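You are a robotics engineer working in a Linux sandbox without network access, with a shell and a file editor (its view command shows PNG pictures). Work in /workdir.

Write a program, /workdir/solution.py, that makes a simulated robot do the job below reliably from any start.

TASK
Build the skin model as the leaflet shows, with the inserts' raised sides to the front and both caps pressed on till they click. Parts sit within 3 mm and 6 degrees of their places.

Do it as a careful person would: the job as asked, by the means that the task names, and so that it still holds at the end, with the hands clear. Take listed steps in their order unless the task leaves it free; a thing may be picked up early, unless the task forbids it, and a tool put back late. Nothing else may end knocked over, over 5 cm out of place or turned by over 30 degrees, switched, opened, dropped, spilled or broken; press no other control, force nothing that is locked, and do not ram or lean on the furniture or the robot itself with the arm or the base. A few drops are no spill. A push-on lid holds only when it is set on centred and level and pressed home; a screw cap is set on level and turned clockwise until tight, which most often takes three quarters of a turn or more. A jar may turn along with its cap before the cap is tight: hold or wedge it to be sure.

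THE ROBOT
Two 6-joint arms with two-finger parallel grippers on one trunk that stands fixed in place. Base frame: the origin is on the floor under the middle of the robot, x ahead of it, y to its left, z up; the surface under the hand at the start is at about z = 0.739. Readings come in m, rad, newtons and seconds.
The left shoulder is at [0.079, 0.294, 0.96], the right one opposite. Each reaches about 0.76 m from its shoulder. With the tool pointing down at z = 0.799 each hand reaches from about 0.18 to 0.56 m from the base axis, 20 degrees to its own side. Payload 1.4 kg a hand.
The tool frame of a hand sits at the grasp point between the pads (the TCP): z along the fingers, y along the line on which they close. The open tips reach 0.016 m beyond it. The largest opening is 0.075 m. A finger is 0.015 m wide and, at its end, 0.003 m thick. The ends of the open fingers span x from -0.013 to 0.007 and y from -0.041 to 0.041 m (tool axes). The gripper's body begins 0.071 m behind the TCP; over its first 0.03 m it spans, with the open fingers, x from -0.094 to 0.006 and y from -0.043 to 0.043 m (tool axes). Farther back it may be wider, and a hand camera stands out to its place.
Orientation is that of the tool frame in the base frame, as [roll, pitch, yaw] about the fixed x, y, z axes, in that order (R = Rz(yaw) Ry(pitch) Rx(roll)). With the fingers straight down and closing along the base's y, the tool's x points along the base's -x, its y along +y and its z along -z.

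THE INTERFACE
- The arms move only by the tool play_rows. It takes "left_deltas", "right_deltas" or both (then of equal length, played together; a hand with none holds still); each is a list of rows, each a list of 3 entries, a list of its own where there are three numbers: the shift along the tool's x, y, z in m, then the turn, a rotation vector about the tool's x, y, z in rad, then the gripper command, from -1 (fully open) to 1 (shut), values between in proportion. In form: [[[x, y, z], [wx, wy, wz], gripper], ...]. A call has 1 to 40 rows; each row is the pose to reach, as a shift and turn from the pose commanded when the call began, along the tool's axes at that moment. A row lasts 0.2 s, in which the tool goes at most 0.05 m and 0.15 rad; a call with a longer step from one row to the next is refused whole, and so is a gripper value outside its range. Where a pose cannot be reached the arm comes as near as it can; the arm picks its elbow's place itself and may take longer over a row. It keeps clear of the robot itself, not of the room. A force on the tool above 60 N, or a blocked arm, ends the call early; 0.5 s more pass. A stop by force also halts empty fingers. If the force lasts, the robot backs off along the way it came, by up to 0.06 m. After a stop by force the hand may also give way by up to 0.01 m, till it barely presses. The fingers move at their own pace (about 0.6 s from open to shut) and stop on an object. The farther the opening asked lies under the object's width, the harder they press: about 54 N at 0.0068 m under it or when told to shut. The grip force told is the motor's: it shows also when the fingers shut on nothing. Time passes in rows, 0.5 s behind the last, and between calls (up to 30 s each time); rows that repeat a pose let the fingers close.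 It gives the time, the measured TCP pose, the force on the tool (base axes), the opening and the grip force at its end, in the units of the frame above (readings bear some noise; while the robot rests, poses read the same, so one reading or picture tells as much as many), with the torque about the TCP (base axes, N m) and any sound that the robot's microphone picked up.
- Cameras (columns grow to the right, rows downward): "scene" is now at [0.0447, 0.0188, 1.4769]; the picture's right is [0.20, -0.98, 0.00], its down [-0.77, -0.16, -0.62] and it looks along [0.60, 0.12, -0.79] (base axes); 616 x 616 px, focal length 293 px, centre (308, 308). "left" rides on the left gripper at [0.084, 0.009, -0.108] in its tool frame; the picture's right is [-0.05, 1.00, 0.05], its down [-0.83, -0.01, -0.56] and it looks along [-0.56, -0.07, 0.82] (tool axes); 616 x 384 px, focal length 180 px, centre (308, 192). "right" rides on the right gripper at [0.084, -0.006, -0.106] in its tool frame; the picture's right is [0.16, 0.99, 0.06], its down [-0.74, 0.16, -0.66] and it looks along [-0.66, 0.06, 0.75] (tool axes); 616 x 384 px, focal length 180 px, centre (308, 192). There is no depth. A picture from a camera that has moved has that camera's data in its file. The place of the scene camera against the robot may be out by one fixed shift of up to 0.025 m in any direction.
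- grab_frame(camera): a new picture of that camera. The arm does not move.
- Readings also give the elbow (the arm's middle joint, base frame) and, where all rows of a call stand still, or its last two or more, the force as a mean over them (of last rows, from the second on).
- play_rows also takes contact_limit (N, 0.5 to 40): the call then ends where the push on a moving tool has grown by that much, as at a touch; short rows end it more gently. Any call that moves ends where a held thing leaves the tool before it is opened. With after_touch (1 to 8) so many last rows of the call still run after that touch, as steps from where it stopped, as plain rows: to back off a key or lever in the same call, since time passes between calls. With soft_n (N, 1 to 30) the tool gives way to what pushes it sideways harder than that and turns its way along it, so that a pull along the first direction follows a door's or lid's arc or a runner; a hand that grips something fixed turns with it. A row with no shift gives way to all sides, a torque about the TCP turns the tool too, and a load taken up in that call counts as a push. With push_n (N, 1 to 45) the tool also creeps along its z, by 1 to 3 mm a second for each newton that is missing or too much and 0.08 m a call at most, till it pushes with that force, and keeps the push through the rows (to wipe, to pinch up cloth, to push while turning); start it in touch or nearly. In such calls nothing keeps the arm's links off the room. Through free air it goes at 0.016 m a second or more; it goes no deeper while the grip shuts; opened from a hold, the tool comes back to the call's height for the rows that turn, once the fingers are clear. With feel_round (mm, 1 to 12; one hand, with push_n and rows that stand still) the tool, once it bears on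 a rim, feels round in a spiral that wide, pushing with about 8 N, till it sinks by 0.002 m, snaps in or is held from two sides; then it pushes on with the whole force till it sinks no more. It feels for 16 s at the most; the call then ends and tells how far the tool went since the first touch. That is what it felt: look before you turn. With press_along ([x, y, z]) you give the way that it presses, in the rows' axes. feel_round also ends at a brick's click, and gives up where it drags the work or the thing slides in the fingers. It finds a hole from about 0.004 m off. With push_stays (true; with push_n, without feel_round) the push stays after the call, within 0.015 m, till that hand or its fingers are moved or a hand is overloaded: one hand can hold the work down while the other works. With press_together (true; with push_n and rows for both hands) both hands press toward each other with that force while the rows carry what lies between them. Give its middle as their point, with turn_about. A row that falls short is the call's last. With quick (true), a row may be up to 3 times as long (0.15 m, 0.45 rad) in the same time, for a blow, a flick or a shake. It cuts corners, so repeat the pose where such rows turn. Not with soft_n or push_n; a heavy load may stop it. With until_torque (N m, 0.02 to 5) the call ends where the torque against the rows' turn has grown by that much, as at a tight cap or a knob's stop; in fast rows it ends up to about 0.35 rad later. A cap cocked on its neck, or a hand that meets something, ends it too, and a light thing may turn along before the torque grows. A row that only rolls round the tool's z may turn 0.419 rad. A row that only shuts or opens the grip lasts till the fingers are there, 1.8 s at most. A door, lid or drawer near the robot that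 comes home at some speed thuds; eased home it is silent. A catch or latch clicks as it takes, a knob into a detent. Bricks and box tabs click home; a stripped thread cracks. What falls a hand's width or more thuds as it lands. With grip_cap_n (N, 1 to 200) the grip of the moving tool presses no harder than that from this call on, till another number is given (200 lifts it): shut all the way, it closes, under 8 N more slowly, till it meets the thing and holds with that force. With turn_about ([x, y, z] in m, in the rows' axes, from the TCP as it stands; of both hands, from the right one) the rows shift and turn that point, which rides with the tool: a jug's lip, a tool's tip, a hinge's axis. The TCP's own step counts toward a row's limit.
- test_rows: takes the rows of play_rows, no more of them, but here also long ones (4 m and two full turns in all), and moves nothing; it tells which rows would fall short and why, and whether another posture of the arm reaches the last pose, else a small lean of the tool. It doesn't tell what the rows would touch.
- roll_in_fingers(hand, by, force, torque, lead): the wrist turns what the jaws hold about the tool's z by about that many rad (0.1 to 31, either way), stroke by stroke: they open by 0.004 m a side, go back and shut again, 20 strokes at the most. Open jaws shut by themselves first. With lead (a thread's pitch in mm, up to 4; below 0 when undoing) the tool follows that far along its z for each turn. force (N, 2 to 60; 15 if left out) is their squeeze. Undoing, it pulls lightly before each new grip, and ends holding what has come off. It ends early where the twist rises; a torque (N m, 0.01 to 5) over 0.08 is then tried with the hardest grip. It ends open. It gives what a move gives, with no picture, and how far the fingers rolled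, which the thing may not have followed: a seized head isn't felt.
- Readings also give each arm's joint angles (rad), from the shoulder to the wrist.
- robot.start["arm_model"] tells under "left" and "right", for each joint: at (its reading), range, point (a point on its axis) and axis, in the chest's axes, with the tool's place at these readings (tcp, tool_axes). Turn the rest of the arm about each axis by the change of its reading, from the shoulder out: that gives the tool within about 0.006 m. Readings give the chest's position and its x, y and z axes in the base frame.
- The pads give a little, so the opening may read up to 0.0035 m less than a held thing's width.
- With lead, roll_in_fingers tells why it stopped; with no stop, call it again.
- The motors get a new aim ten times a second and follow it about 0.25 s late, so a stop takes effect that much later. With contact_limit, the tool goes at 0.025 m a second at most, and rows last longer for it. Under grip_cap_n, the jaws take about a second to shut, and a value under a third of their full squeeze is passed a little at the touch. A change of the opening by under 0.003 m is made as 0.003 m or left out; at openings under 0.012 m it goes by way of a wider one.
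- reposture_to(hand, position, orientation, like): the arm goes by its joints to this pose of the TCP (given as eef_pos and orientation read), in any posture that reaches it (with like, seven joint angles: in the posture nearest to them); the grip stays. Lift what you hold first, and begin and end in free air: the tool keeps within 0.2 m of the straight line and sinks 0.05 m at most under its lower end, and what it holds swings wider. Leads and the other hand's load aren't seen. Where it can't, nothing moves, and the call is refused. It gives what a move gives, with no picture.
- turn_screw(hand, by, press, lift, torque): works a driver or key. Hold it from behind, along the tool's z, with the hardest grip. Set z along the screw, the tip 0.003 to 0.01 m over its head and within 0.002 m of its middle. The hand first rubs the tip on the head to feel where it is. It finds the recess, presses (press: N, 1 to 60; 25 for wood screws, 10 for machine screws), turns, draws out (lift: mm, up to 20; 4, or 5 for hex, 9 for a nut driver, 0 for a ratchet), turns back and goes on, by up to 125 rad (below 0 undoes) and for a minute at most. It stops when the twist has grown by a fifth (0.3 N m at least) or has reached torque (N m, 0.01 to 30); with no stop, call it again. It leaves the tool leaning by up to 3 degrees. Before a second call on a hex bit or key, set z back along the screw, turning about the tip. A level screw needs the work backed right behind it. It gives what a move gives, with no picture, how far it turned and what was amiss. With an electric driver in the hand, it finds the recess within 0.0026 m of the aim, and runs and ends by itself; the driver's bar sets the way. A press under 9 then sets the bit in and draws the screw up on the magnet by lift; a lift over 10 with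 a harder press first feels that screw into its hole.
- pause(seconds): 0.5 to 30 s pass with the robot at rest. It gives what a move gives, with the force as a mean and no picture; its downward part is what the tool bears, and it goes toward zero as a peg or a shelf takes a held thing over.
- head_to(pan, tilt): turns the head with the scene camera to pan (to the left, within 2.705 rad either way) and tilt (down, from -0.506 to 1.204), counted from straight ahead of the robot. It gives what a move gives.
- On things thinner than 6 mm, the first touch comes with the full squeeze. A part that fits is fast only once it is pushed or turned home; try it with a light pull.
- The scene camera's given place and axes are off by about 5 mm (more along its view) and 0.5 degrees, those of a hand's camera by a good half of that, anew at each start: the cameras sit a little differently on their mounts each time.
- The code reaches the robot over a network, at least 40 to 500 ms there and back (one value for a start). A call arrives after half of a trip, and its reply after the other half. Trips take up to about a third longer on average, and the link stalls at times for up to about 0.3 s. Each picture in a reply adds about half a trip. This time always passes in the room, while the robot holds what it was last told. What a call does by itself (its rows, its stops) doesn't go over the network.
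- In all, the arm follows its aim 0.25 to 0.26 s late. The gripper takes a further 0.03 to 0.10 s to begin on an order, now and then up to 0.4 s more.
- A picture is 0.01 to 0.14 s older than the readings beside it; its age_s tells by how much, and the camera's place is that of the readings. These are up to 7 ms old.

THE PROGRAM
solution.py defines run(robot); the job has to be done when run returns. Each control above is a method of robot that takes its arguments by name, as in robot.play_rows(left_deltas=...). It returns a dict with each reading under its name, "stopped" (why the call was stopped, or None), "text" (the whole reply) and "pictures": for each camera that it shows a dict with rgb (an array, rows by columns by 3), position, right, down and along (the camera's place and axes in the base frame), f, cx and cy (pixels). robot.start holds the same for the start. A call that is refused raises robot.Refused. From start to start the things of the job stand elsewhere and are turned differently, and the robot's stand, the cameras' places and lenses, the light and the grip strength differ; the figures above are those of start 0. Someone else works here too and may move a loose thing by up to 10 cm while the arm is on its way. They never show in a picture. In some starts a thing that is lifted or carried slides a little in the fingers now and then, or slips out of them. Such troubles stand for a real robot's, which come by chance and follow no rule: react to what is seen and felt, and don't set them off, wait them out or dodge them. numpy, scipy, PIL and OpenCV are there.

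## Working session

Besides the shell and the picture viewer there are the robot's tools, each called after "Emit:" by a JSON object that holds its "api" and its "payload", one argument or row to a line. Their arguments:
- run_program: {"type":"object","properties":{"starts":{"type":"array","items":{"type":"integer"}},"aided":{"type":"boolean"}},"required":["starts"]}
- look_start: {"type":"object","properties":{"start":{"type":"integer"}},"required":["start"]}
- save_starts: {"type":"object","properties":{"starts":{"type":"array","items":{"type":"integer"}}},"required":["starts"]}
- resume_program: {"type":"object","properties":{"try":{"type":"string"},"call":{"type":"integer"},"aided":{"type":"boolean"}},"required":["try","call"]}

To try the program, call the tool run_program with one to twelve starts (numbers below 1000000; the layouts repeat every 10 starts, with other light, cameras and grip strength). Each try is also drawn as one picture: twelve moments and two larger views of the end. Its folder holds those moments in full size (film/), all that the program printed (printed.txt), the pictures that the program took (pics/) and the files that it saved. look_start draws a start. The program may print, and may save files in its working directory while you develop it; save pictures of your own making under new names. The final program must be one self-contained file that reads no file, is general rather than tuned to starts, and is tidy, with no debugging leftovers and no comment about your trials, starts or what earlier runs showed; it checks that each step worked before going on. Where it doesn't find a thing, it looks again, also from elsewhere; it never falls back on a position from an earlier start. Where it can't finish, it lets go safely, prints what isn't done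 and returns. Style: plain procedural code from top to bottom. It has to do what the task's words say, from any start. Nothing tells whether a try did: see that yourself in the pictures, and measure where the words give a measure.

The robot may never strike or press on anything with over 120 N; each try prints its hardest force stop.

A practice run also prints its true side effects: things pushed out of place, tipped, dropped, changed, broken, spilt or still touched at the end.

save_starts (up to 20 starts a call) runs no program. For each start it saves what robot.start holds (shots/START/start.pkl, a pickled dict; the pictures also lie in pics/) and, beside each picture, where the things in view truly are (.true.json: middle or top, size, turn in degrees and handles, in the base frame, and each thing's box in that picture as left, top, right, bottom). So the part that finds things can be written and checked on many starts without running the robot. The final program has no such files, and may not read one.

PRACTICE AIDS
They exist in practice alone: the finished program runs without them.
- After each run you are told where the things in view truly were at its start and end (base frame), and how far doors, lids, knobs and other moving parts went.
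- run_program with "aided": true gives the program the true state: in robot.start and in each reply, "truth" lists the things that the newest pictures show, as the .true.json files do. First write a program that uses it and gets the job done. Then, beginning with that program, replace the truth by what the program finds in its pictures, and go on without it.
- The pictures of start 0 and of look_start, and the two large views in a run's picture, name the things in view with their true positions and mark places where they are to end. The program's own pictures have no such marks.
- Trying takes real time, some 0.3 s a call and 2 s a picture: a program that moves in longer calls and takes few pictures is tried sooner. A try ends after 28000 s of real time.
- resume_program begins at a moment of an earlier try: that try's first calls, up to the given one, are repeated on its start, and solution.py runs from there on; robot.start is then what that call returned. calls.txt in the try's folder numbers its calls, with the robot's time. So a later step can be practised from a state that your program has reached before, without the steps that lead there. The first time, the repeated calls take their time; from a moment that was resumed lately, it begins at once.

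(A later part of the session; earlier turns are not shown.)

```bash
cd /workdir && cat src/f_find.py src/g_move.py src/h_look.py
```

```text
# ---------------------------------------------------------------- finding parts

CELL = 2.5 * MM
GRID = np.stack(np.meshgrid(np.arange(0.12, 0.82, CELL), np.arange(-0.6, 0.7, CELL), 0, indexing='ij'), -1)[:, :, 0]
INSET = np.minimum(GRID - GRID[0, 0], GRID[-1, -1] - GRID)[..., :2].min(2)
FLIPS = (turned(z=np.pi), turned(x=np.pi), turned(y=np.pi))


def small(name):
    return name in INSERTS + CAPS


def from_above(w, view, image, height):
    """A picture as a map of the table, true at this height over it."""
    points = apply(inverse(where(w, view.camera)), GRID + (table_height(w) + height) * UP)
    spots = project(view, points)
    inside = (points[..., 2] > 0.03) & (spots > 0).all(-1) & (spots < view.size - 1).all(-1)
    return (pixels(image, spots).T * inside.T).T


def patch(view, points):
    mask = np.zeros(view.rgb.shape[:2], np.uint8)
    if points[:, 2].min() > 0.005:
        cv2.fillConvexPoly(mask, cv2.convexHull(np.int32(project(view, points).round())), 1)
    return cv2.dilate(mask, np.ones((5, 5))) > 0


def blobs(w, view, name, near, reach):
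    """Places where a patch of the part's colour and size shows, each with how well it stands out."""
    like = np.max([likeness(view, part) for part in PARTS if name in (part, w.parent.get(part))], axis=0)
    for other in apart_from(w, name):
        mask = patch(view, apply(where(w, other, view.camera), SHAPE[other].corners * scale(w)))
        if mask.any() and like[mask].mean() > 0.1:
            like[mask] = 0
    height = (3 + SIZE[name][2] / 2) * MM
    plan = from_above(w, view, like, height)
    busy = from_above(w, view, np.maximum(ramp(5 * view.hsv[..., 1] - 0.6), likeness(view, 'stand')), height)
    radius = (7 if small(name) else 22 if name in LAYERS else 45) * MM / CELL
    inner, outer = (cv2.GaussianBlur(np.dstack([plan, busy]), (0, 0), k * radius) for k in (1, 2.5))
    merit = (inner[..., 0] - outer[..., 0]) * ramp((INSET - 0.01) / 0.12)
    if small(name):
        merit *= np.clip(1.6 - 2 * outer[..., 1] / (inner[..., 1] + 0.01), 0.3, 1)
    if near is not None:
        merit *= norm(GRID[..., :2] - near[:2]) < reach
    peaks = (merit > 0.02) & (merit == cv2.dilate(merit, np.ones((9, 9))))
    return [(GRID[peaks][k] + (table_height(w) + height) * UP, merit[peaks][k]) for k in np.argsort(-merit[peaks])[:3]]


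def floor_at(w, place, name):
    """The height on which a part comes to rest here: another part's top, or else the table or a tray."""
    tops = [table_height(w) + (0 if name == 'stand' else 3 * MM)]
    for other in apart_from(w, name):
        if not small(other) and not holder(w, other):
            T, size = where(w, other), np.array(SIZE[other]) * MM * scale(w)
            if (np.abs(apply(inverse(T), place))[:2] < size[:2]).all():
                tops.append(T[2, 3] + size[2])
    return max(tops)


def resting(w, name, T, place, floor):
    """The pose of a part that is turned like T and rests on a floor with its middle over a place."""
    T = pose(rotation=T[:3, :3])
    T[:2, 3] = place[:2] - apply(T, SHAPE[name].middle * scale(w))[:2]
    T[2, 3] = floor - apply(T, SHAPE[name].corners * scale(w))[:, 2].min()
    return T


def guesses(w, view, name, place, toppled):
    """The resting poses whose outlines best suit the picture around a place."""
    camera = where(w, view.camera)
    ray = (place - camera[:3, 3]) / (place[2] - camera[2, 3])
    for point in place + np.arange(0.13, -0.001, -0.005)[:, None] * ray:
        floor = floor_at(w, point, name)
        if point[2] - place[2] <= floor - table_height(w):
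            break
    rests = [np.eye(4)] + toppled * ([turned(x=np.pi / 2)] + [turned(y=np.pi / 2)] * (name in INSERTS))
    sway = (6 if small(name) else 25) * MM * view.f / apply(inverse(camera), place)[2]
    shifts = np.array(list(product(np.linspace(-sway, sway, 9), repeat=2)))
    blur = 1 if sway < 5 else 2 if sway < 16 else 4
    found = []
    for rest in rests:
        for yaw in [0] if name in CAPS else np.arange(0, 180 if name in INSERTS[:3] else 360, 12) * DEG:
            T = resting(w, name, turned(z=yaw) @ rest, place, floor)
            T[:2, 3] += ray[:2] * (apply(T, SHAPE[name].middle * scale(w))[2] - place[2])
            marks = outline(view, SHAPE[name], inverse(camera) @ T, scale(w))
            if len(marks['line']) >= 8:
                merit = agreement(view, name, marks, marks['spot'] + shifts[:, None], blur)
                centre = apply(T, SHAPE[name].middle * scale(w))
                spots = project(view, apply(inverse(camera), [centre])) + shifts[merit.argmax()]
                aim = camera[:3, :3] @ rays(view, spots)[0]
                T[:3, 3] += camera[:3, 3] + aim * (centre[2] - camera[2, 3]) / aim[2] - centre
                found.append((merit.max(), T))
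    return [T for _, T in sorted(found, key=lambda guess: -guess[0])[:2 + 2 * toppled]]


def pattern(w, view, name, T, solids):
    """Above zero where the face that should show the part's pattern does, below zero where it does not."""
    if name not in PATTERN:
        return 0
    face, light, dark = PATTERN[name]
    light, dark = (apply(T, np.array(points) * MM * scale(w)) for points in (light, dark))
    shown = in_sight(light, solids) & in_sight(dark, solids) & (unit(dark) @ T[:3, :3] @ face < -0.25)
    if not shown.any():
        return 0
    channels = [1] if name == 'oil gland' else [0, 1, 2]
    light, dark = (pixels(view.rgb, project(view, points[shown]))[:, channels].mean(1) + 1 for points in (light, dark))
    light, dark = light.min() if name in CAPS else light.mean(), dark.mean()
    return np.tanh(10 * (light - dark) / (light + dark) - 0.75)


def lay(w, name, T, deviations):
    """Believes a part to lie on the table in this pose."""
    T = inverse(w.local['table']) @ T
    believe(w, name, 'table', T, deviations, pose(apply(T, SHAPE[name].middle * scale(w))))


def lose(w, name):
    """All that is known of a part now is that it has come down about here."""
    lay(w, name, resting(w, name, np.eye(4), middle(w, name), table_height(w)), spread(30, 30))
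    w.sure.discard(name)


def judge(w, view, name, T, leaning, bonus):
    """Fits a part near a guessed pose, flat or leaning, and rates the result. Gives None for a bad fit."""
    shift, spin = (4, 10) if small(name) else (12, 5)
    if leaning:
        doubt = spread((shift, shift, 4 if small(name) else 8), (12, 12, spin))
    else:
        doubt = spread((shift, shift, 0.3 if name == 'stand' else 2), (0.3, 0.3, spin))
    trial = copy_of(w)
    trial.cov *= 0
    trial.cov[SLOT['sundries'], SLOT['sundries']] = w.cov[SLOT['sundries'], SLOT['sundries']]
    lay(trial, name, T, doubt)
    twists = relative(trial, name, view.camera)[1] * (np.diag(trial.cov) == 0)
    trial.cov[SLOT[name], SLOT[name]] += np.diag(np.minimum(np.diag(twists @ w.cov @ twists.T), spread(5, 3) ** 2))
    solids = screens(trial, view.camera, name)
    fit = match(trial, view, name, solids)
    if not sound(fit):
        return None
    centre = pose(apply(T, SHAPE[name].middle * scale(w)))
    moved = to_six(inverse(centre) @ where(w, view.camera) @ fit.pose @ inverse(T) @ centre)
    T = centre @ from_six(moved * [1, 1, leaning, leaning, leaning, 1]) @ inverse(centre) @ T
    shown = len(fit.marks['line']) / len(visible_marks(view, name, fit.pose, scale(w), [])['line'])
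    suits = fit.support + fit.colour + 0.5 * shown + 0.25 * pattern(w, view, name, fit.pose, solids)
    likely = bonus + 0.1 * T[2, 2] - 0.02 * T[1, 0] - 0.08 * leaning
    return SimpleNamespace(merit=suits + likely, pose=T, seen=fit.pose, doubt=doubt, leaning=leaning, bonus=bonus)


def cap_roll(w, view, name, T):
    """How a cap is rolled over. Its outline is about the same in any pose: it has toppled if its dark bore shows."""
    centre = pose(SHAPE[name].middle * scale(w))
    rolls = [centre @ turned(z=yaw * DEG) @ turned(x=roll * DEG) @ inverse(centre)
             for yaw in range(0, 360, 12) for roll in range(100, 180, 8)]
    marked = [pattern(w, view, name, T @ roll, []) for roll in rolls]
    return rolls[np.argmax(marked)] if max(marked) > 0.8 else np.eye(4)


def find(w, view, name, near=None, reach=0.04, toppled=True):
    """Searches a picture for a part, all over the table or near a place; tells whether it was found."""
    tilted = toppled and name in LAYERS + INSERTS
    centre = pose(SHAPE[name].middle * scale(w))
    found = [judge(w, view, name, shifted(z=5 * MM * leaning) @ T, leaning, 2 * merit)
             for place, merit in blobs(w, view, name, near, reach)
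             for T in guesses(w, view, name, place, tilted) for leaning in range(1 + tilted)]
    found = sorted(filter(None, found), key=lambda one: -one.merit)[:1 + 3 * tilted]
    found += [judge(w, view, name, one.pose @ centre @ flip @ inverse(centre), one.leaning, one.bonus)
              for one in found for flip in FLIPS[:1 + 2 * tilted]]
    if not found:
        return False
    best = max(filter(None, found), key=lambda one: one.merit)
    roll = cap_roll(w, view, name, best.seen) if toppled and name in CAPS else np.eye(4)
    lay(w, name, best.pose @ roll, best.doubt * [8, 8, 1, 1, 1, 1])
    fit = match(w, view, name, found=best.seen @ roll)
    if fit:
        accept(w, fit)
    return True


def askew(name, T):
    """By how many degrees the pads may yet turn a part square to them, where T is its pose in the hand."""
    return 0 if name == 'stand' or name in CAPS else np.arccos(min(np.abs(T[1, :3]).max(), 1)) / DEG


def unsettle(w, name, amount):
    """Allows for a part having shifted by some mm, in the ways that its support leaves free."""
    if w.parent[name] in HANDS:
        tipping = 1.5 if name == 'stand' else 0.3 / max(amount, 1) + 0.15 * max(askew(name, w.local[name]) - 3, 0)
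        loosen(w, name, amount * spread((1, 0.1, 1), (tipping, tipping if name in CAPS else 2, tipping)), PADS)
    elif w.parent[name] == 'stand':
        loosen(w, name, spread(0.15, 1) if small(name) else spread((0.5, 0.5, 0.3), (0.1, 0.1, 0.5)))
    else:
        loosen(w, name, amount * spread((1, 1, 0.1), (0.1, 0.1, 3 if small(name) else 0.7)))


def track(w, view, names):
    """Fits the parts that are near enough, the largest in the picture first.

    Tells for each one that is in sight whether it is about where it was believed to be.
    """
    hand = w.parent[view.camera]
    distance = {name: norm(middle(w, name) - where(w, view.camera)[:3, 3]) for name in names}
    seen = {}
    for name in sorted(names, key=lambda name: distance[name] + small(name)):
        fit = match(w, view, name) if not hand or distance[name] < (0.3 if small(name) else 0.45) else None
        if fit is None:
            continue
        fit = max(fit, match(w, view, name, found=where(w, name, view.camera)), key=worth)
        trial = copy_of(w)
        anchors = {base for other in seen if seen[other] for base in (other, w.parent[other])}
        for amount in (1.5, 6):
            if worth(fit) > 1.1 or (w.parent[name] == 'stand' and 'stand' in anchors and amount > 2):
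                break
            unsettle(trial, name, amount)
            if hand and not anchors & {'stand', 'table'}:
                loosen(trial, hand, ARM_PLAY)
            if w.parent[name] == 'stand' and 'stand' not in anchors:
                unsettle(trial, 'stand', amount)
            other = match(trial, view, name)
            if sound(other) and worth(other) > max(worth(fit) + 0.07, 0.85):
                fit, w.cov = other, trial.cov.copy()
        seen[name] = sound(fit)
        if seen[name]:
            accept(w, fit)
    return seen
# ---------------------------------------------------------------- moving
# Friction keeps each joint short of its command and lets it jump in small moves. So every precise
# move is the same stroke from above; how far the joints lag at its end is learnt and allowed for.

STROKE = 25 * MM
RUN_UP = np.array([-12, -36, -12, 12, -15, -20]) / 1000
RISING = np.array([0, -24, -12, 11, 0, 0]) / 1000
USUAL_LAG = np.array([3, 8, 7, -7, 4, 4]) / 1000
PULLING_LAG = np.array([0, -8, 8, -4, 0, 0]) / 1000
ROOM_TO_CORRECT = np.array([0.05, 0.05, 0.22, 0.05, 0.05, 0.05])
STIFFNESS = np.array([80, 80, 80, 10, 10, 10])
PARKED = {hand: pointing((0.25, 0.5 * SIDE[hand], 0.98), 0, 0) for hand in HANDS}


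def take_over_arms(w):
    w.command, w.clicked, w.elbow_room = dict(w.joints), False, 0.
    w.grip, w.lag = dict.fromkeys(HANDS, -1.), dict.fromkeys(HANDS, USUAL_LAG)


def as_read(w, hand, T):
    """The joint readings at which the tool truly has this pose."""
    return joints_for(hand, T @ inverse(w.local[hand])) - w.numbers[hand + ' joints']


def reachable(w, hand, T, spare=0.):
    joints = as_read(w, hand, T)
    return (np.minimum(joints - JOINT_LOW, JOINT_HIGH - joints) > spare).all()


def bearing(hand, place):
    return np.arctan2(place[1] - SHOULDER[hand][1], place[0] - SHOULDER[hand][0])


def within_reach(w, hand, T):
    """The pose, drawn toward the shoulder as far as the elbow needs."""
    inward = pose(5 * MM * unit((SHOULDER[hand] - T[:3, 3]) * [1, 1, 0]))
    for _ in range(40):
        if as_read(w, hand, T)[2] > JOINT_LOW[2] - 0.08:
            break
        T = inward @ T
    return T


def cells(points):
    indices = ((points[:, :2] - GRID[0, 0, :2]) / CELL).round().astype(int)
    return tuple(np.clip(indices, 0, np.array(GRID.shape[:2]) - 1).T)


def relief(w, without, margin):
    """A map of how high the table and the parts on it reach, widened by a margin."""
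    heights = np.full(GRID.shape[:2], table_height(w), np.float32)
    for name in apart_from(w, without):
        if not holder(w, name):
            points = apply(where(w, name), SHAPE[name].skin * scale(w))
            np.maximum.at(heights, cells(points), np.float32(points[:, 2]))
    heights = cv2.morphologyEx(heights, cv2.MORPH_CLOSE, np.ones((3, 3)))
    width = 2 * round(margin / CELL) + 1
    return cv2.dilate(heights, cv2.getStructuringElement(cv2.MORPH_ELLIPSE, (width, width)))


def gripper_points(opening):
    return np.concatenate([points + [0, share * opening, 0] for points, share in GRIPPER_SKIN])


def lift_needed(heights, T, points):
    points = apply(T, points)
    return (heights[cells(points)] - points[:, 2]).max()


def regain(w, hand):
    """After a move that ended early, commands the arm to where it stands."""
    w.command[hand], w.lag[hand] = w.joints[hand], USUAL_LAG
    T = tool_at(hand, w.command[hand])[0]
    try:
        read(w, w.robot.reposture_to(hand=hand, position=T[:3, 3].tolist(),
                                     orientation=Rotation.from_matrix(T[:3, :3]).as_euler('xyz').tolist()))
    except w.robot.Refused:
        pass


def in_rows(hand, start, commands):
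    """The commands within the joints' ranges, with more put between those too far apart for one row."""
    rows = [start]
    for command in np.clip(commands, JOINT_LOW - OVERRUN, JOINT_HIGH + OVERRUN.min()):
        six = to_six(inverse(tool_at(hand, rows[-1])[0]) @ tool_at(hand, command)[0])
        rows += list(np.linspace(rows[-1], command, int(max(norm(six[:3]) / 0.04, norm(six[3:]) / 0.12)) + 2)[1:])
    return rows[1:]


def play(w, hand, commands):
    """Plays commanded joint angles as rows, and checks that a held part is still in the fingers."""
    before, opening, load, failed = w.joints[hand], w.opening[hand], held_by(w, hand), False
    commands = in_rows(hand, w.command[hand], commands)
    for first in range(0, len(commands), 40):
        batch = commands[first:first + 40]
        back = inverse(tool_at(hand, w.command[hand])[0])
        steps = [to_six(back @ tool_at(hand, command)[0]).tolist() for command in batch]
        reply = w.robot.play_rows(**{hand + '_deltas': [[six[:3], six[3:], w.grip[hand]] for six in steps]})
        read(w, reply)
        w.command[hand] = batch[-1]
        w.clicked |= any(word in reply['text'].partition('heard')[2] for word in ('snap', 'click'))
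        failed = reply['stopped'] or 'out of reach' in reply['text']
        if failed:
            w.elbow_room = min(w.elbow_room + 12 * MM * ('other arm' in reply['text']), 50 * MM)
            regain(w, hand)
            break
    shake(w, hand, 0.02 + norm(commands - w.lag[hand] - before).max() / 1.5 + norm(w.joints[hand] - before) / 0.3)
    if load and w.opening[hand] < 0.5 * opening:
        lose(w, load)
        w.lag[hand] = USUAL_LAG
        raise Mishap(f'the {load} slipped out of the fingers')
    if failed:
        raise Mishap(f'the {hand} arm did not get where it was sent')


def grip(w, hand, opening):
    w.grip[hand] = float(np.clip(1 - 2 * opening / WIDEST, -1, 1))
    play(w, hand, [w.command[hand]] * 3)


def line(hand, start, end, pace):
    """Joint angles that take the tool straight from start to end, by about pace in a row."""
    one, two = tool_at(hand, start)[0][:3, 3], tool_at(hand, end)[0][:3, 3]
    rows = int(max(norm(two - one) / pace, norm((end - start) * [1, 1, 0.6, 1, 1, 1]) / 0.08)) + 1
    commands = []
    for share in np.arange(1, rows + 1) / rows:
        share = (share + share * share * (3 - 2 * share)) / 2
        T = tool_at(hand, start + share * (end - start))[0]
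        T[:3, 3] = one + share * (two - one)
        commands.append(joints_for(hand, T))
    return commands


def route(w, hand, goals, pace, rising):
    commands = [w.command[hand]]
    for goal in goals:
        commands += line(hand, commands[-1], as_read(w, hand, goal) + w.lag[hand] + rising * RISING, pace)
    return commands


def move(w, hand, goal, pace=10 * MM, rising=False):
    commands = route(w, hand, [goal], pace, rising)
    play(w, hand, commands[1:] + commands[-1:])


def rise(w, hand, height):
    move(w, hand, within_reach(w, hand, shifted(z=height) @ where(w, hand)), 8 * MM, rising=True)


def come_down(w, hand, goal, by_way_of=(), deeper=0., learn=1.):
    """The stroke down to a pose. It may go on deeper, into touch; then it teaches nothing about the lag."""
    top, half, end = (as_read(w, hand, within_reach(w, hand, shifted(z=height) @ goal)) + w.lag[hand]
                      for height in (STROKE, STROKE / 2, -deeper))
    commands = route(w, hand, by_way_of, 22 * MM, True)
    commands += line(hand, commands[-1], top + RUN_UP, 13 * MM)
    commands += [top + RUN_UP, (top + RUN_UP + half) / 2, half]
    commands += list(np.linspace(half, end, int((STROKE / 2 + deeper) / (5 * MM)) + 2)[1:])
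    play(w, hand, commands[1:] + [end])
    if not deeper:
        w.lag[hand] = w.lag[hand] + learn * (np.clip(end - w.joints[hand], -0.15, 0.15) - w.lag[hand])


def press(w, hand, goal, most):
    """Presses straight down at a pose with a force that grows to so many newtons, or till a click."""
    joints = as_read(w, hand, goal)
    T, twists = tool_at(hand, joints)
    give = twists.T @ np.r_[-UP, np.cross(UP, T[:3, 3])] / STIFFNESS
    for force in range(5, most + 1, 5):
        clicked, command = w.clicked, joints + w.lag[hand] + force * give
        play(w, hand, [*np.linspace(w.command[hand], command, 5)[1:], command])
        off = (where(w, hand) - goal)[:3, 3]
        if clicked or norm(off[:2]) > 8 * MM or off[2] < -(4 + force / 4) * MM:
            break
    play(w, hand, np.linspace(w.command[hand], joints + w.lag[hand], 10)[1:])


def travel(w, hand, goal):
    """Takes the hand to a pose, as high above the straight way as the things on the table need."""
    load, start = held_by(w, hand), where(w, hand)
    points = gripper_points(w.opening[hand])
    for name in known(w):
        if load and load in (name, w.parent[name]):
            points = np.r_[points, apply(where(w, name, hand), SHAPE[name].skin * scale(w))]
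    heights = np.maximum(relief(w, load, 15 * MM), table_height(w) + 15 * MM)
    way = line(hand, joints_for(hand, start), joints_for(hand, goal), 10 * MM)
    needs = np.array([lift_needed(heights, tool_at(hand, joints)[0], points) for joints in way]) + 15 * MM
    shares = np.arange(1, len(way) + 1) / len(way)
    lifts = [(first, max(((needs - first * (1 - shares)) / shares).max(), STROKE)) for first in np.arange(0, 0.2, 0.01)]
    first, last = min(lifts, key=sum)
    come_down(w, hand, goal, [within_reach(w, hand, T) for T in (shifted(z=first) @ start, shifted(z=last) @ goal)])


def park(w, hand):
    if norm(where(w, hand)[:3, 3] - PARKED[hand][:3, 3]) > 0.04:
        travel(w, hand, PARKED[hand])


def make_way(w, hand, place, room=0.24):
    """Sends the other hand off if it is where this one has to work."""
    if SIDE[hand] * (place[1] - where(w, OTHER[hand])[1, 3]) < room:
        park(w, OTHER[hand])
# ---------------------------------------------------------------- looking

TRAY_BORDER = 45 * MM


def seat(w, name, height=None):
    """Where a part belongs, or the pose straight over that with its underside at this height of the stand."""
    x, y, z = SEAT[name]
    base = 'dermis' if name in INSERTS else 'stand'
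    place = np.array([x, y, (z if height is None else height) - (SEAT[base][2] if base in SEAT else 0)])
    return where(w, base) @ pose(place * MM * scale(w))


def mouth(name):
    """The height at which a part meets what guides it."""
    if name in INSERTS:
        return SEAT['epidermis'][2]
    return SEAT['left hair'][2] + HAIR_TOP if name == 'epidermis' else PIN_TOP


def offset(w, name):
    """How far a part is off its seat: sideways at the worse end, and upward."""
    T = inverse(seat(w, name)) @ where(w, name)
    arm = 0 if name in CAPS else 10 * MM if name in INSERTS else 45 * MM
    return norm(T[:2, 3]) + arm * abs(heading(T)), T[2, 3]


def look(w, camera):
    """Takes a picture and follows the known parts in it."""
    picture = w.robot.grab_frame(camera=camera)['pictures'][camera]
    view = make_view(camera + ' camera', picture)
    if view.camera not in w.local:
        believe(w, view.camera, None, camera_pose(picture), spread(12, 0.7))
    view.seen = track(w, view, [name for name in known(w) if name in w.sure])
    return view


def believe_seated(w, name):
    believe(w, name, 'stand', inverse(where(w, 'stand')) @ seat(w, name), spread(0.5, 1))


def slot_filled(w, view, name):
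    """Whether an insert shows its pattern in its slot, and its colour on top but not standing out over it."""
    T = inverse(where(w, view.camera)) @ seat(w, name)
    points = apply(T, box(-6, 6, 0, 10.5, 37, 38) * MM * scale(w))
    on_top, behind = pixels(likeness(view, name), project(view, points)).reshape(2, 2, 2).mean((0, 2))
    return on_top - behind > 0.5 and pattern(w, view, name, T, screens(w, view.camera, name)) > 0


def on_seat(w, view, name):
    """Searches a picture for a part in its seat, or hanging on the way into it; tells whether it was found."""
    if 'stand' not in w.sure:
        return False
    if name in INSERTS and slot_filled(w, view, name):
        believe_seated(w, name)
        return True
    found = []
    for height in np.arange(SEAT[name][2], mouth(name), 12):
        T = inverse(where(w, 'stand')) @ seat(w, name, height)
        doubt = spread((0.25, 0.25, 4), 0.7 if height == SEAT[name][2] else (2, 2, 0.7))
        trial = copy_of(w)
        believe(trial, name, 'stand', T, doubt)
        solids = screens(trial, view.camera, name)
        fit = match(trial, view, name, solids)
        if (sound(fit) and fit.surprise < 4.5 and fit.colour > 0.4
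                and (inverse(seat(w, name)) @ where(w, view.camera) @ fit.pose)[2, 3] > -3 * MM
                and (name not in INSERTS or pattern(w, view, name, fit.pose, solids) > 0)):
            found.append((worth(fit) + 0.1 * (height == SEAT[name][2]), T, doubt, fit))
    if found:
        _, T, doubt, fit = max(found, key=lambda one: one[0])
        believe(w, name, 'stand', T, doubt)
        accept(w, fit)
    return bool(found)


def nearer_hand(place):
    return 'left' if place[1] > 0.02 else 'right'


def viewpoint(w, hand, place, swing, height):
    """A pose from which the hand's camera sees a place just under the fingertips."""
    yaw = 0.6 * bearing(hand, place) + swing
    heights, points = relief(w, None, 10 * MM), gripper_points(WIDEST)
    for pitch in np.arange(0 if norm(place - SHOULDER[hand]) < 0.33 else 15, 46, 5) * DEG:
        T = pointing(place + turn(yaw * UP) @ [0.5 * height, 0, height], yaw, pitch)
        T = shifted(z=max(0, lift_needed(heights, T, points) + 15 * MM)) @ T
        if reachable(w, hand, shifted(z=STROKE) @ T, 0.05):
            break
    return within_reach(w, hand, T)


def look_at(w, hand, place, swing=0., height=55 * MM):
    make_way(w, hand, place)
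    travel(w, hand, viewpoint(w, hand, place, swing, height))
    if w.grip[hand] > -1:
        grip(w, hand, WIDEST)
    return look(w, hand)


def spot(w, view, names, toppled):
    """Searches a picture from afar for these parts."""
    for name in names:
        if name not in w.local and find(w, view, name, toppled=toppled):
            unsettle(w, name, 2)
            if not small(name):
                w.sure.add(name)


def seek(w, names, toppled=True):
    """Searches for parts with the head's camera, and for what that does not show with the hands' cameras."""
    for hand in HANDS:
        park(w, hand)
    overview = look(w, 'scene')
    spot(w, overview, names, toppled)
    for x, y in product((0.56, 0.36), (0.36, -0.24, 0.06, -0.42, 0.52)):
        if any(name not in w.local for name in names):
            place = np.array([x, y, table_height(w)])
            spot(w, look_at(w, nearer_hand(place), place, height=0.16), names, toppled)
    return overview


def locate(w, name):
    """Makes sure from close by where a part lies and how it is turned."""
    for swing in np.array([0, 15, -15, 30, -30, 0, 45, -45, 0, 20]) * DEG:
        if name not in w.local:
            seek(w, [name])
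        if name not in w.local:
            break
        place, before = middle(w, name), where(w, name)
        try:
            view = look_at(w, nearer_hand(place), place, swing)
        except Mishap:
            if name not in w.sure:
                forget(w, name)
            continue
        if name in SEAT and norm((place - seat(w, name)[:3, 3])[:2]) < 0.05 and on_seat(w, view, name):
            return
        if view.seen.get(name) and (name in CAPS or name in w.parent.values()
                                    or pattern(w, view, name, where(w, name, view.camera), []) > 0):
            return
        w.sure.discard(name)
        if not (find(w, view, name, place) or find(w, view, name, place, 0.14)):
            forget(w, name)
        elif (norm(middle(w, name) - place) < 0.04
              and np.diag(inverse(before) @ where(w, name))[2 * (name in CAPS):].min() > np.cos(30 * DEG)):
            w.sure.add(name)
            return
    raise Mishap(f'the {name} was not found')


def free_room(w, view):
    """A map of how far each spot of the table is from the trays and from things that are not of the kit."""
    kit = np.zeros(view.rgb.shape[:2], np.float32)
    for name in known(w):
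        kit[patch(view, apply(where(w, name, view.camera), 1.1 * SHAPE[name].skin))] = 1
    _, s, v, kit = cv2.split(from_above(w, view, np.dstack([view.hsv, kit]), 0))
    bare = (kit > 0) | ((s < np.median(s) + 0.2) & (v > 0.5 * np.median(v)))
    room = cv2.distanceTransform(cv2.medianBlur(np.uint8(bare), 3), cv2.DIST_L2, 3) * CELL
    for group in (LAYERS[:3], LAYERS[3:] + INSERTS + CAPS):
        points = [apply(where(w, name), SHAPE[name].corners)[:, :2] for name in group if name in w.local]
        if points:
            centre, size, angle = cv2.minAreaRect(np.float32(np.concatenate(points)))
            on_tray = apply(turned(z=-angle * DEG), GRID - (*centre, 0))[..., :2]
            room = np.minimum(room, (np.abs(on_tray) - np.array(size) / 2).max(2) - TRAY_BORDER)
    return room


def survey(w):
    """Finds the parts, and learns how the hands' cameras sit."""
    for hand in HANDS:
        fit = match(w, make_view(hand + ' camera', w.robot.start['pictures'][hand]), 'fingers')
        if sound(fit):
            accept(w, fit)
    w.robot.head_to(pan=0.1, tilt=0.95)
    overview = seek(w, PARTS, toppled=False)
    for hand in HANDS:
        places = [middle(w, name) for name in known(w) if name == 'stand' or nearer_hand(middle(w, name)) == hand]
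        if places:
            look_at(w, hand, np.mean(places, axis=0), height=0.13)
    w.room = free_room(w, overview)
```

```bash
cd /workdir && cat src/a_geom.py src/d_belief.py; cat dev/drop2.py; cat dev/build.py
```

```text
"""Builds the skin model: layers onto the stand's pins, inserts into the dermis, caps on top.

One Kalman filter holds the poses of all parts together with the errors of the arms and cameras.
It is fed by fitting the parts' outlines to the pictures. One hand works while the other watches.
"""
from itertools import product
from types import SimpleNamespace

import cv2
import numpy as np
from scipy.spatial import ConvexHull
from scipy.spatial.transform import Rotation

MM = 0.001
DEG = np.pi / 180
UP = np.array([0., 0, 1])
HANDS = ('left', 'right')
OTHER = {'left': 'right', 'right': 'left'}
SIDE = {'left': 1, 'right': -1}


class Mishap(Exception):
    """A step did not work out."""


# ---------------------------------------------------------------- poses (4 x 4 matrices)

def turn(vector):
    return cv2.Rodrigues(np.array(vector, float))[0]


def pose(place=(0, 0, 0), rotation=np.eye(3)):
    T = np.eye(4)
    T[:3, :3], T[:3, 3] = rotation, place
    return T


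def shifted(x=0., y=0., z=0.):
    return pose((x, y, z))


def turned(x=0., y=0., z=0.):
    return pose(rotation=turn((x, y, z)))


def inverse(T):
    return pose(-T[:3, :3].T @ T[:3, 3], T[:3, :3].T)


def from_six(six):
    return pose(six[:3], turn(six[3:6]))


def to_six(T):
    return np.r_[T[:3, 3], Rotation.from_matrix(T[:3, :3]).as_rotvec()]


def apply(T, points):
    return np.asarray(points) @ T[:3, :3].T + T[:3, 3]


def adjoint(T):
    R, (x, y, z) = T[:3, :3], T[:3, 3]
    A = np.zeros((6, 6))
    A[:3, :3], A[3:, 3:], A[:3, 3:] = R, R, np.array([[0, -z, y], [z, 0, -x], [-y, x, 0]]) @ R
    return A


def norm(vectors):
    return np.linalg.norm(vectors, axis=-1)


def unit(vectors):
    return vectors / np.maximum(norm(vectors), 1e-12)[..., None]


def heading(T):
    return np.arctan2(T[1, 0], T[0, 0])


def tilt(T):
    return np.arccos(np.clip(T[2, 2], -1, 1))


def wrap(angle):
    return (angle + np.pi) % (2 * np.pi) - np.pi


def ramp(values):
    return np.clip(values, 0, 1)
# ---------------------------------------------------------------- what is believed, and how surely
# Frames form a tree. Each has six unknowns; so have each arm's joint errors and the sundries
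# (the kit's size, and by how much each camera shifts an edge toward its darker side).

CAMERAS = ('scene camera', 'left camera', 'right camera')
FRAMES = ('table',) + HANDS + CAMERAS + PARTS
NUMBERS = ('left joints', 'right joints', 'sundries')
SLOT = {name: slice(6 * k, 6 * k + 6) for k, name in enumerate(FRAMES + NUMBERS)}
UNKNOWNS = 6 * len(SLOT)


def spread(shift, angle):
    """Standard deviations from mm and degrees, one for all axes or one for each."""
    return np.r_[np.ones(3) * shift * MM, np.ones(3) * angle * DEG]


ARM_PLAY = spread(1.2, 0.3)


def new_world(robot):
    w = SimpleNamespace(robot=robot, cov=np.zeros((UNKNOWNS, UNKNOWNS)), local={}, parent={}, joints={}, opening={},
                        numbers={name: np.zeros(6) for name in NUMBERS}, random=np.random.default_rng(0), sure=set())
    read(w, robot.start)
    w.numbers['sundries'][:4] = 0.96, 0.2, 0.2, 0.2
    w.cov[SLOT['sundries'], SLOT['sundries']] = np.diag([0.03, 0.15, 0.15, 0.15, 0, 0]) ** 2
    believe(w, 'table', None, shifted(z=0.739), spread((0, 0, 8), 0))
    for hand in HANDS:
        joints = SLOT[hand + ' joints']
        w.cov[joints, joints] = np.diag([0.025, 0.02, 0.025, 0.03, 0.045, 0.055]) ** 2
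        believe(w, hand, None, np.eye(4), ARM_PLAY)
        mount = inverse(where(w, hand)) @ camera_pose(robot.start['pictures'][hand])
        believe(w, hand + ' camera', hand, mount, spread(3, 0.35))
    return w


def copy_of(w):
    return SimpleNamespace(**{**vars(w), 'local': dict(w.local), 'parent': dict(w.parent), 'cov': w.cov.copy()})


def read(w, reply):
    for hand in HANDS:
        rotation = Rotation.from_euler('xyz', reply[hand + '_orientation']).as_matrix()
        w.joints[hand] = joints_for(hand, pose(reply[hand + '_eef_pos'], rotation))
        w.opening[hand] = reply[hand + '_gripper_width']


def camera_pose(picture):
    axes = np.array([picture['right'], picture['down'], picture['along']]).T
    return pose(picture['position'], Rotation.from_matrix(axes).as_matrix())


def scale(w):
    return w.numbers['sundries'][0]


def frame(w, name):
    """A frame's pose in the base frame, and the twist that each unknown gives it."""
    T, J = np.eye(4), np.zeros((6, UNKNOWNS))
    if name in HANDS:
        T, J[:, SLOT[name + ' joints']] = tool_at(name, w.joints[name] + w.numbers[name + ' joints'])
    elif w.parent[name]:
        T, J = frame(w, w.parent[name])
    T = T @ w.local[name]
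    J[:, SLOT[name]] = adjoint(T)
    return T, J


def where(w, name, seen_from=None):
    T = frame(w, name)[0]
    return inverse(where(w, seen_from)) @ T if seen_from else T


def relative(w, name, seen_from):
    """One frame's pose in another, and the twist in its own axes that each unknown gives it."""
    (T, J), (base, base_J) = frame(w, name), frame(w, seen_from)
    return inverse(base) @ T, adjoint(inverse(T)) @ (J - base_J)


def loosen(w, name, deviations, about=None):
    """Makes a pose less sure, along the parent's axes or about a frame given in the parent's."""
    about = pose(w.local[name][:3, 3]) if about is None else about
    A = adjoint(inverse(w.local[name]) @ about) * deviations
    w.cov[SLOT[name], SLOT[name]] += A @ A.T


def believe(w, name, parent, T, deviations, about=None):
    w.parent[name], w.local[name] = parent, T
    w.cov[SLOT[name]] = w.cov[:, SLOT[name]] = 0
    loosen(w, name, deviations, about)


def forget(w, name):
    w.local.pop(name, None)
    w.parent.pop(name, None)


def shake(w, hand, amount):
    """The play in an arm settles anew as it moves."""
    kept, slot = np.exp(-amount), SLOT[hand]
    w.local[hand] = from_six(kept * to_six(w.local[hand]))
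    w.cov[slot] *= kept
    w.cov[:, slot] *= kept
    w.cov[slot, slot] += (1 - kept ** 2) * np.diag(ARM_PLAY ** 2)


def distrust(w):
    """Lets the pictures to come overrule what has been learnt about the arms and the kit's size."""
    for name in NUMBERS:
        w.cov[SLOT[name], SLOT[name]] += 0.008 ** 2 * np.eye(6)


def nudge(w, change):
    for name in w.local:
        w.local[name] = w.local[name] @ from_six(change[SLOT[name]])
    for name in NUMBERS:
        w.numbers[name] = w.numbers[name] + change[SLOT[name]]


def accept(w, fit):
    """Takes a fitted outline into the belief."""
    gain = w.cov @ np.linalg.solve(fit.before, fit.slopes).T
    change = gain @ fit.change
    aim = where(w, fit.frame, fit.camera) @ from_six(fit.slopes @ change)
    nudge(w, change)
    for _ in range(2):
        nudge(w, gain[:, :6] @ to_six(inverse(where(w, fit.frame, fit.camera)) @ aim))
    w.cov -= gain @ (fit.before - fit.after) @ gain.T
    w.cov = (w.cov + w.cov.T) / 2


def known(w):
    return [name for name in PARTS if name in w.local and w.parent[name] in w.local]


def held_by(w, hand):
    return next((name for name in known(w) if w.parent[name] == hand), None)


def holder(w, name):
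    return w.parent[name] if w.parent.get(name) in HANDS else None


def apart_from(w, name):
    """The known parts other than this one and what rides on it."""
    return [other for other in known(w) if name not in (other, w.parent[other])]


def middle(w, name):
    return apply(where(w, name), SHAPE[name].middle * scale(w))


def table_height(w):
    return w.local['table'][2, 3]
_play = play; _S = SimpleNamespace(rng=None, count={}, plan=None)
def play(w, h, commands):
    if _S.rng is None:
        _S.rng = r = np.random.default_rng(int(abs(w.robot.start['pictures']['scene']['rgb'].sum())) % 99991)
        _S.plan = {'stand': r.integers(2, 5), 'muscle': 2, r.choice(LAYERS[1:]): 2, r.choice(INSERTS): 2, r.choice(CAPS): 2}
    name = held_by(w, h)
    if name in _S.plan:
        _S.count[name] = _S.count.get(name, 0) + 1
        if _S.count[name] == _S.plan[name]:
            k = max(1, int(len(commands) * (_S.rng.uniform(0.2, 0.9) if name == 'stand' else _S.rng.uniform(0.05, 0.4))))
            _p('==== DROP', name, k, len(commands)); _play(w, h, commands[:k])
            w.robot.play_rows(**{h + '_deltas': [[[0, 0, 0], [0, 0, 0], 1 - 2 * min(w.opening[h] + 0.016, WIDEST) / WIDEST]] * 2})
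            if name == 'stand':
                w.grip[h] = 0.4; lose(w, name); w.lag[h] = USUAL_LAG; regain(w, h); raise Mishap('the stand slipped out')
            return _play(w, h, commands[k:k + 2] + commands[k + 1:k + 2] * 3)
    _play(w, h, commands)
import sys, glob
# usage: build.py [extra files...]   -> solution.py ; 'final' = src only
parts = [open(f).read().strip('\n') for f in sorted(glob.glob('/workdir/src/*.py'))]
parts += [open(f).read().strip('\n') for f in sys.argv[1:]]
open('/workdir/solution.py', 'w').write('\n\n\n'.join(parts) + '\n')
```

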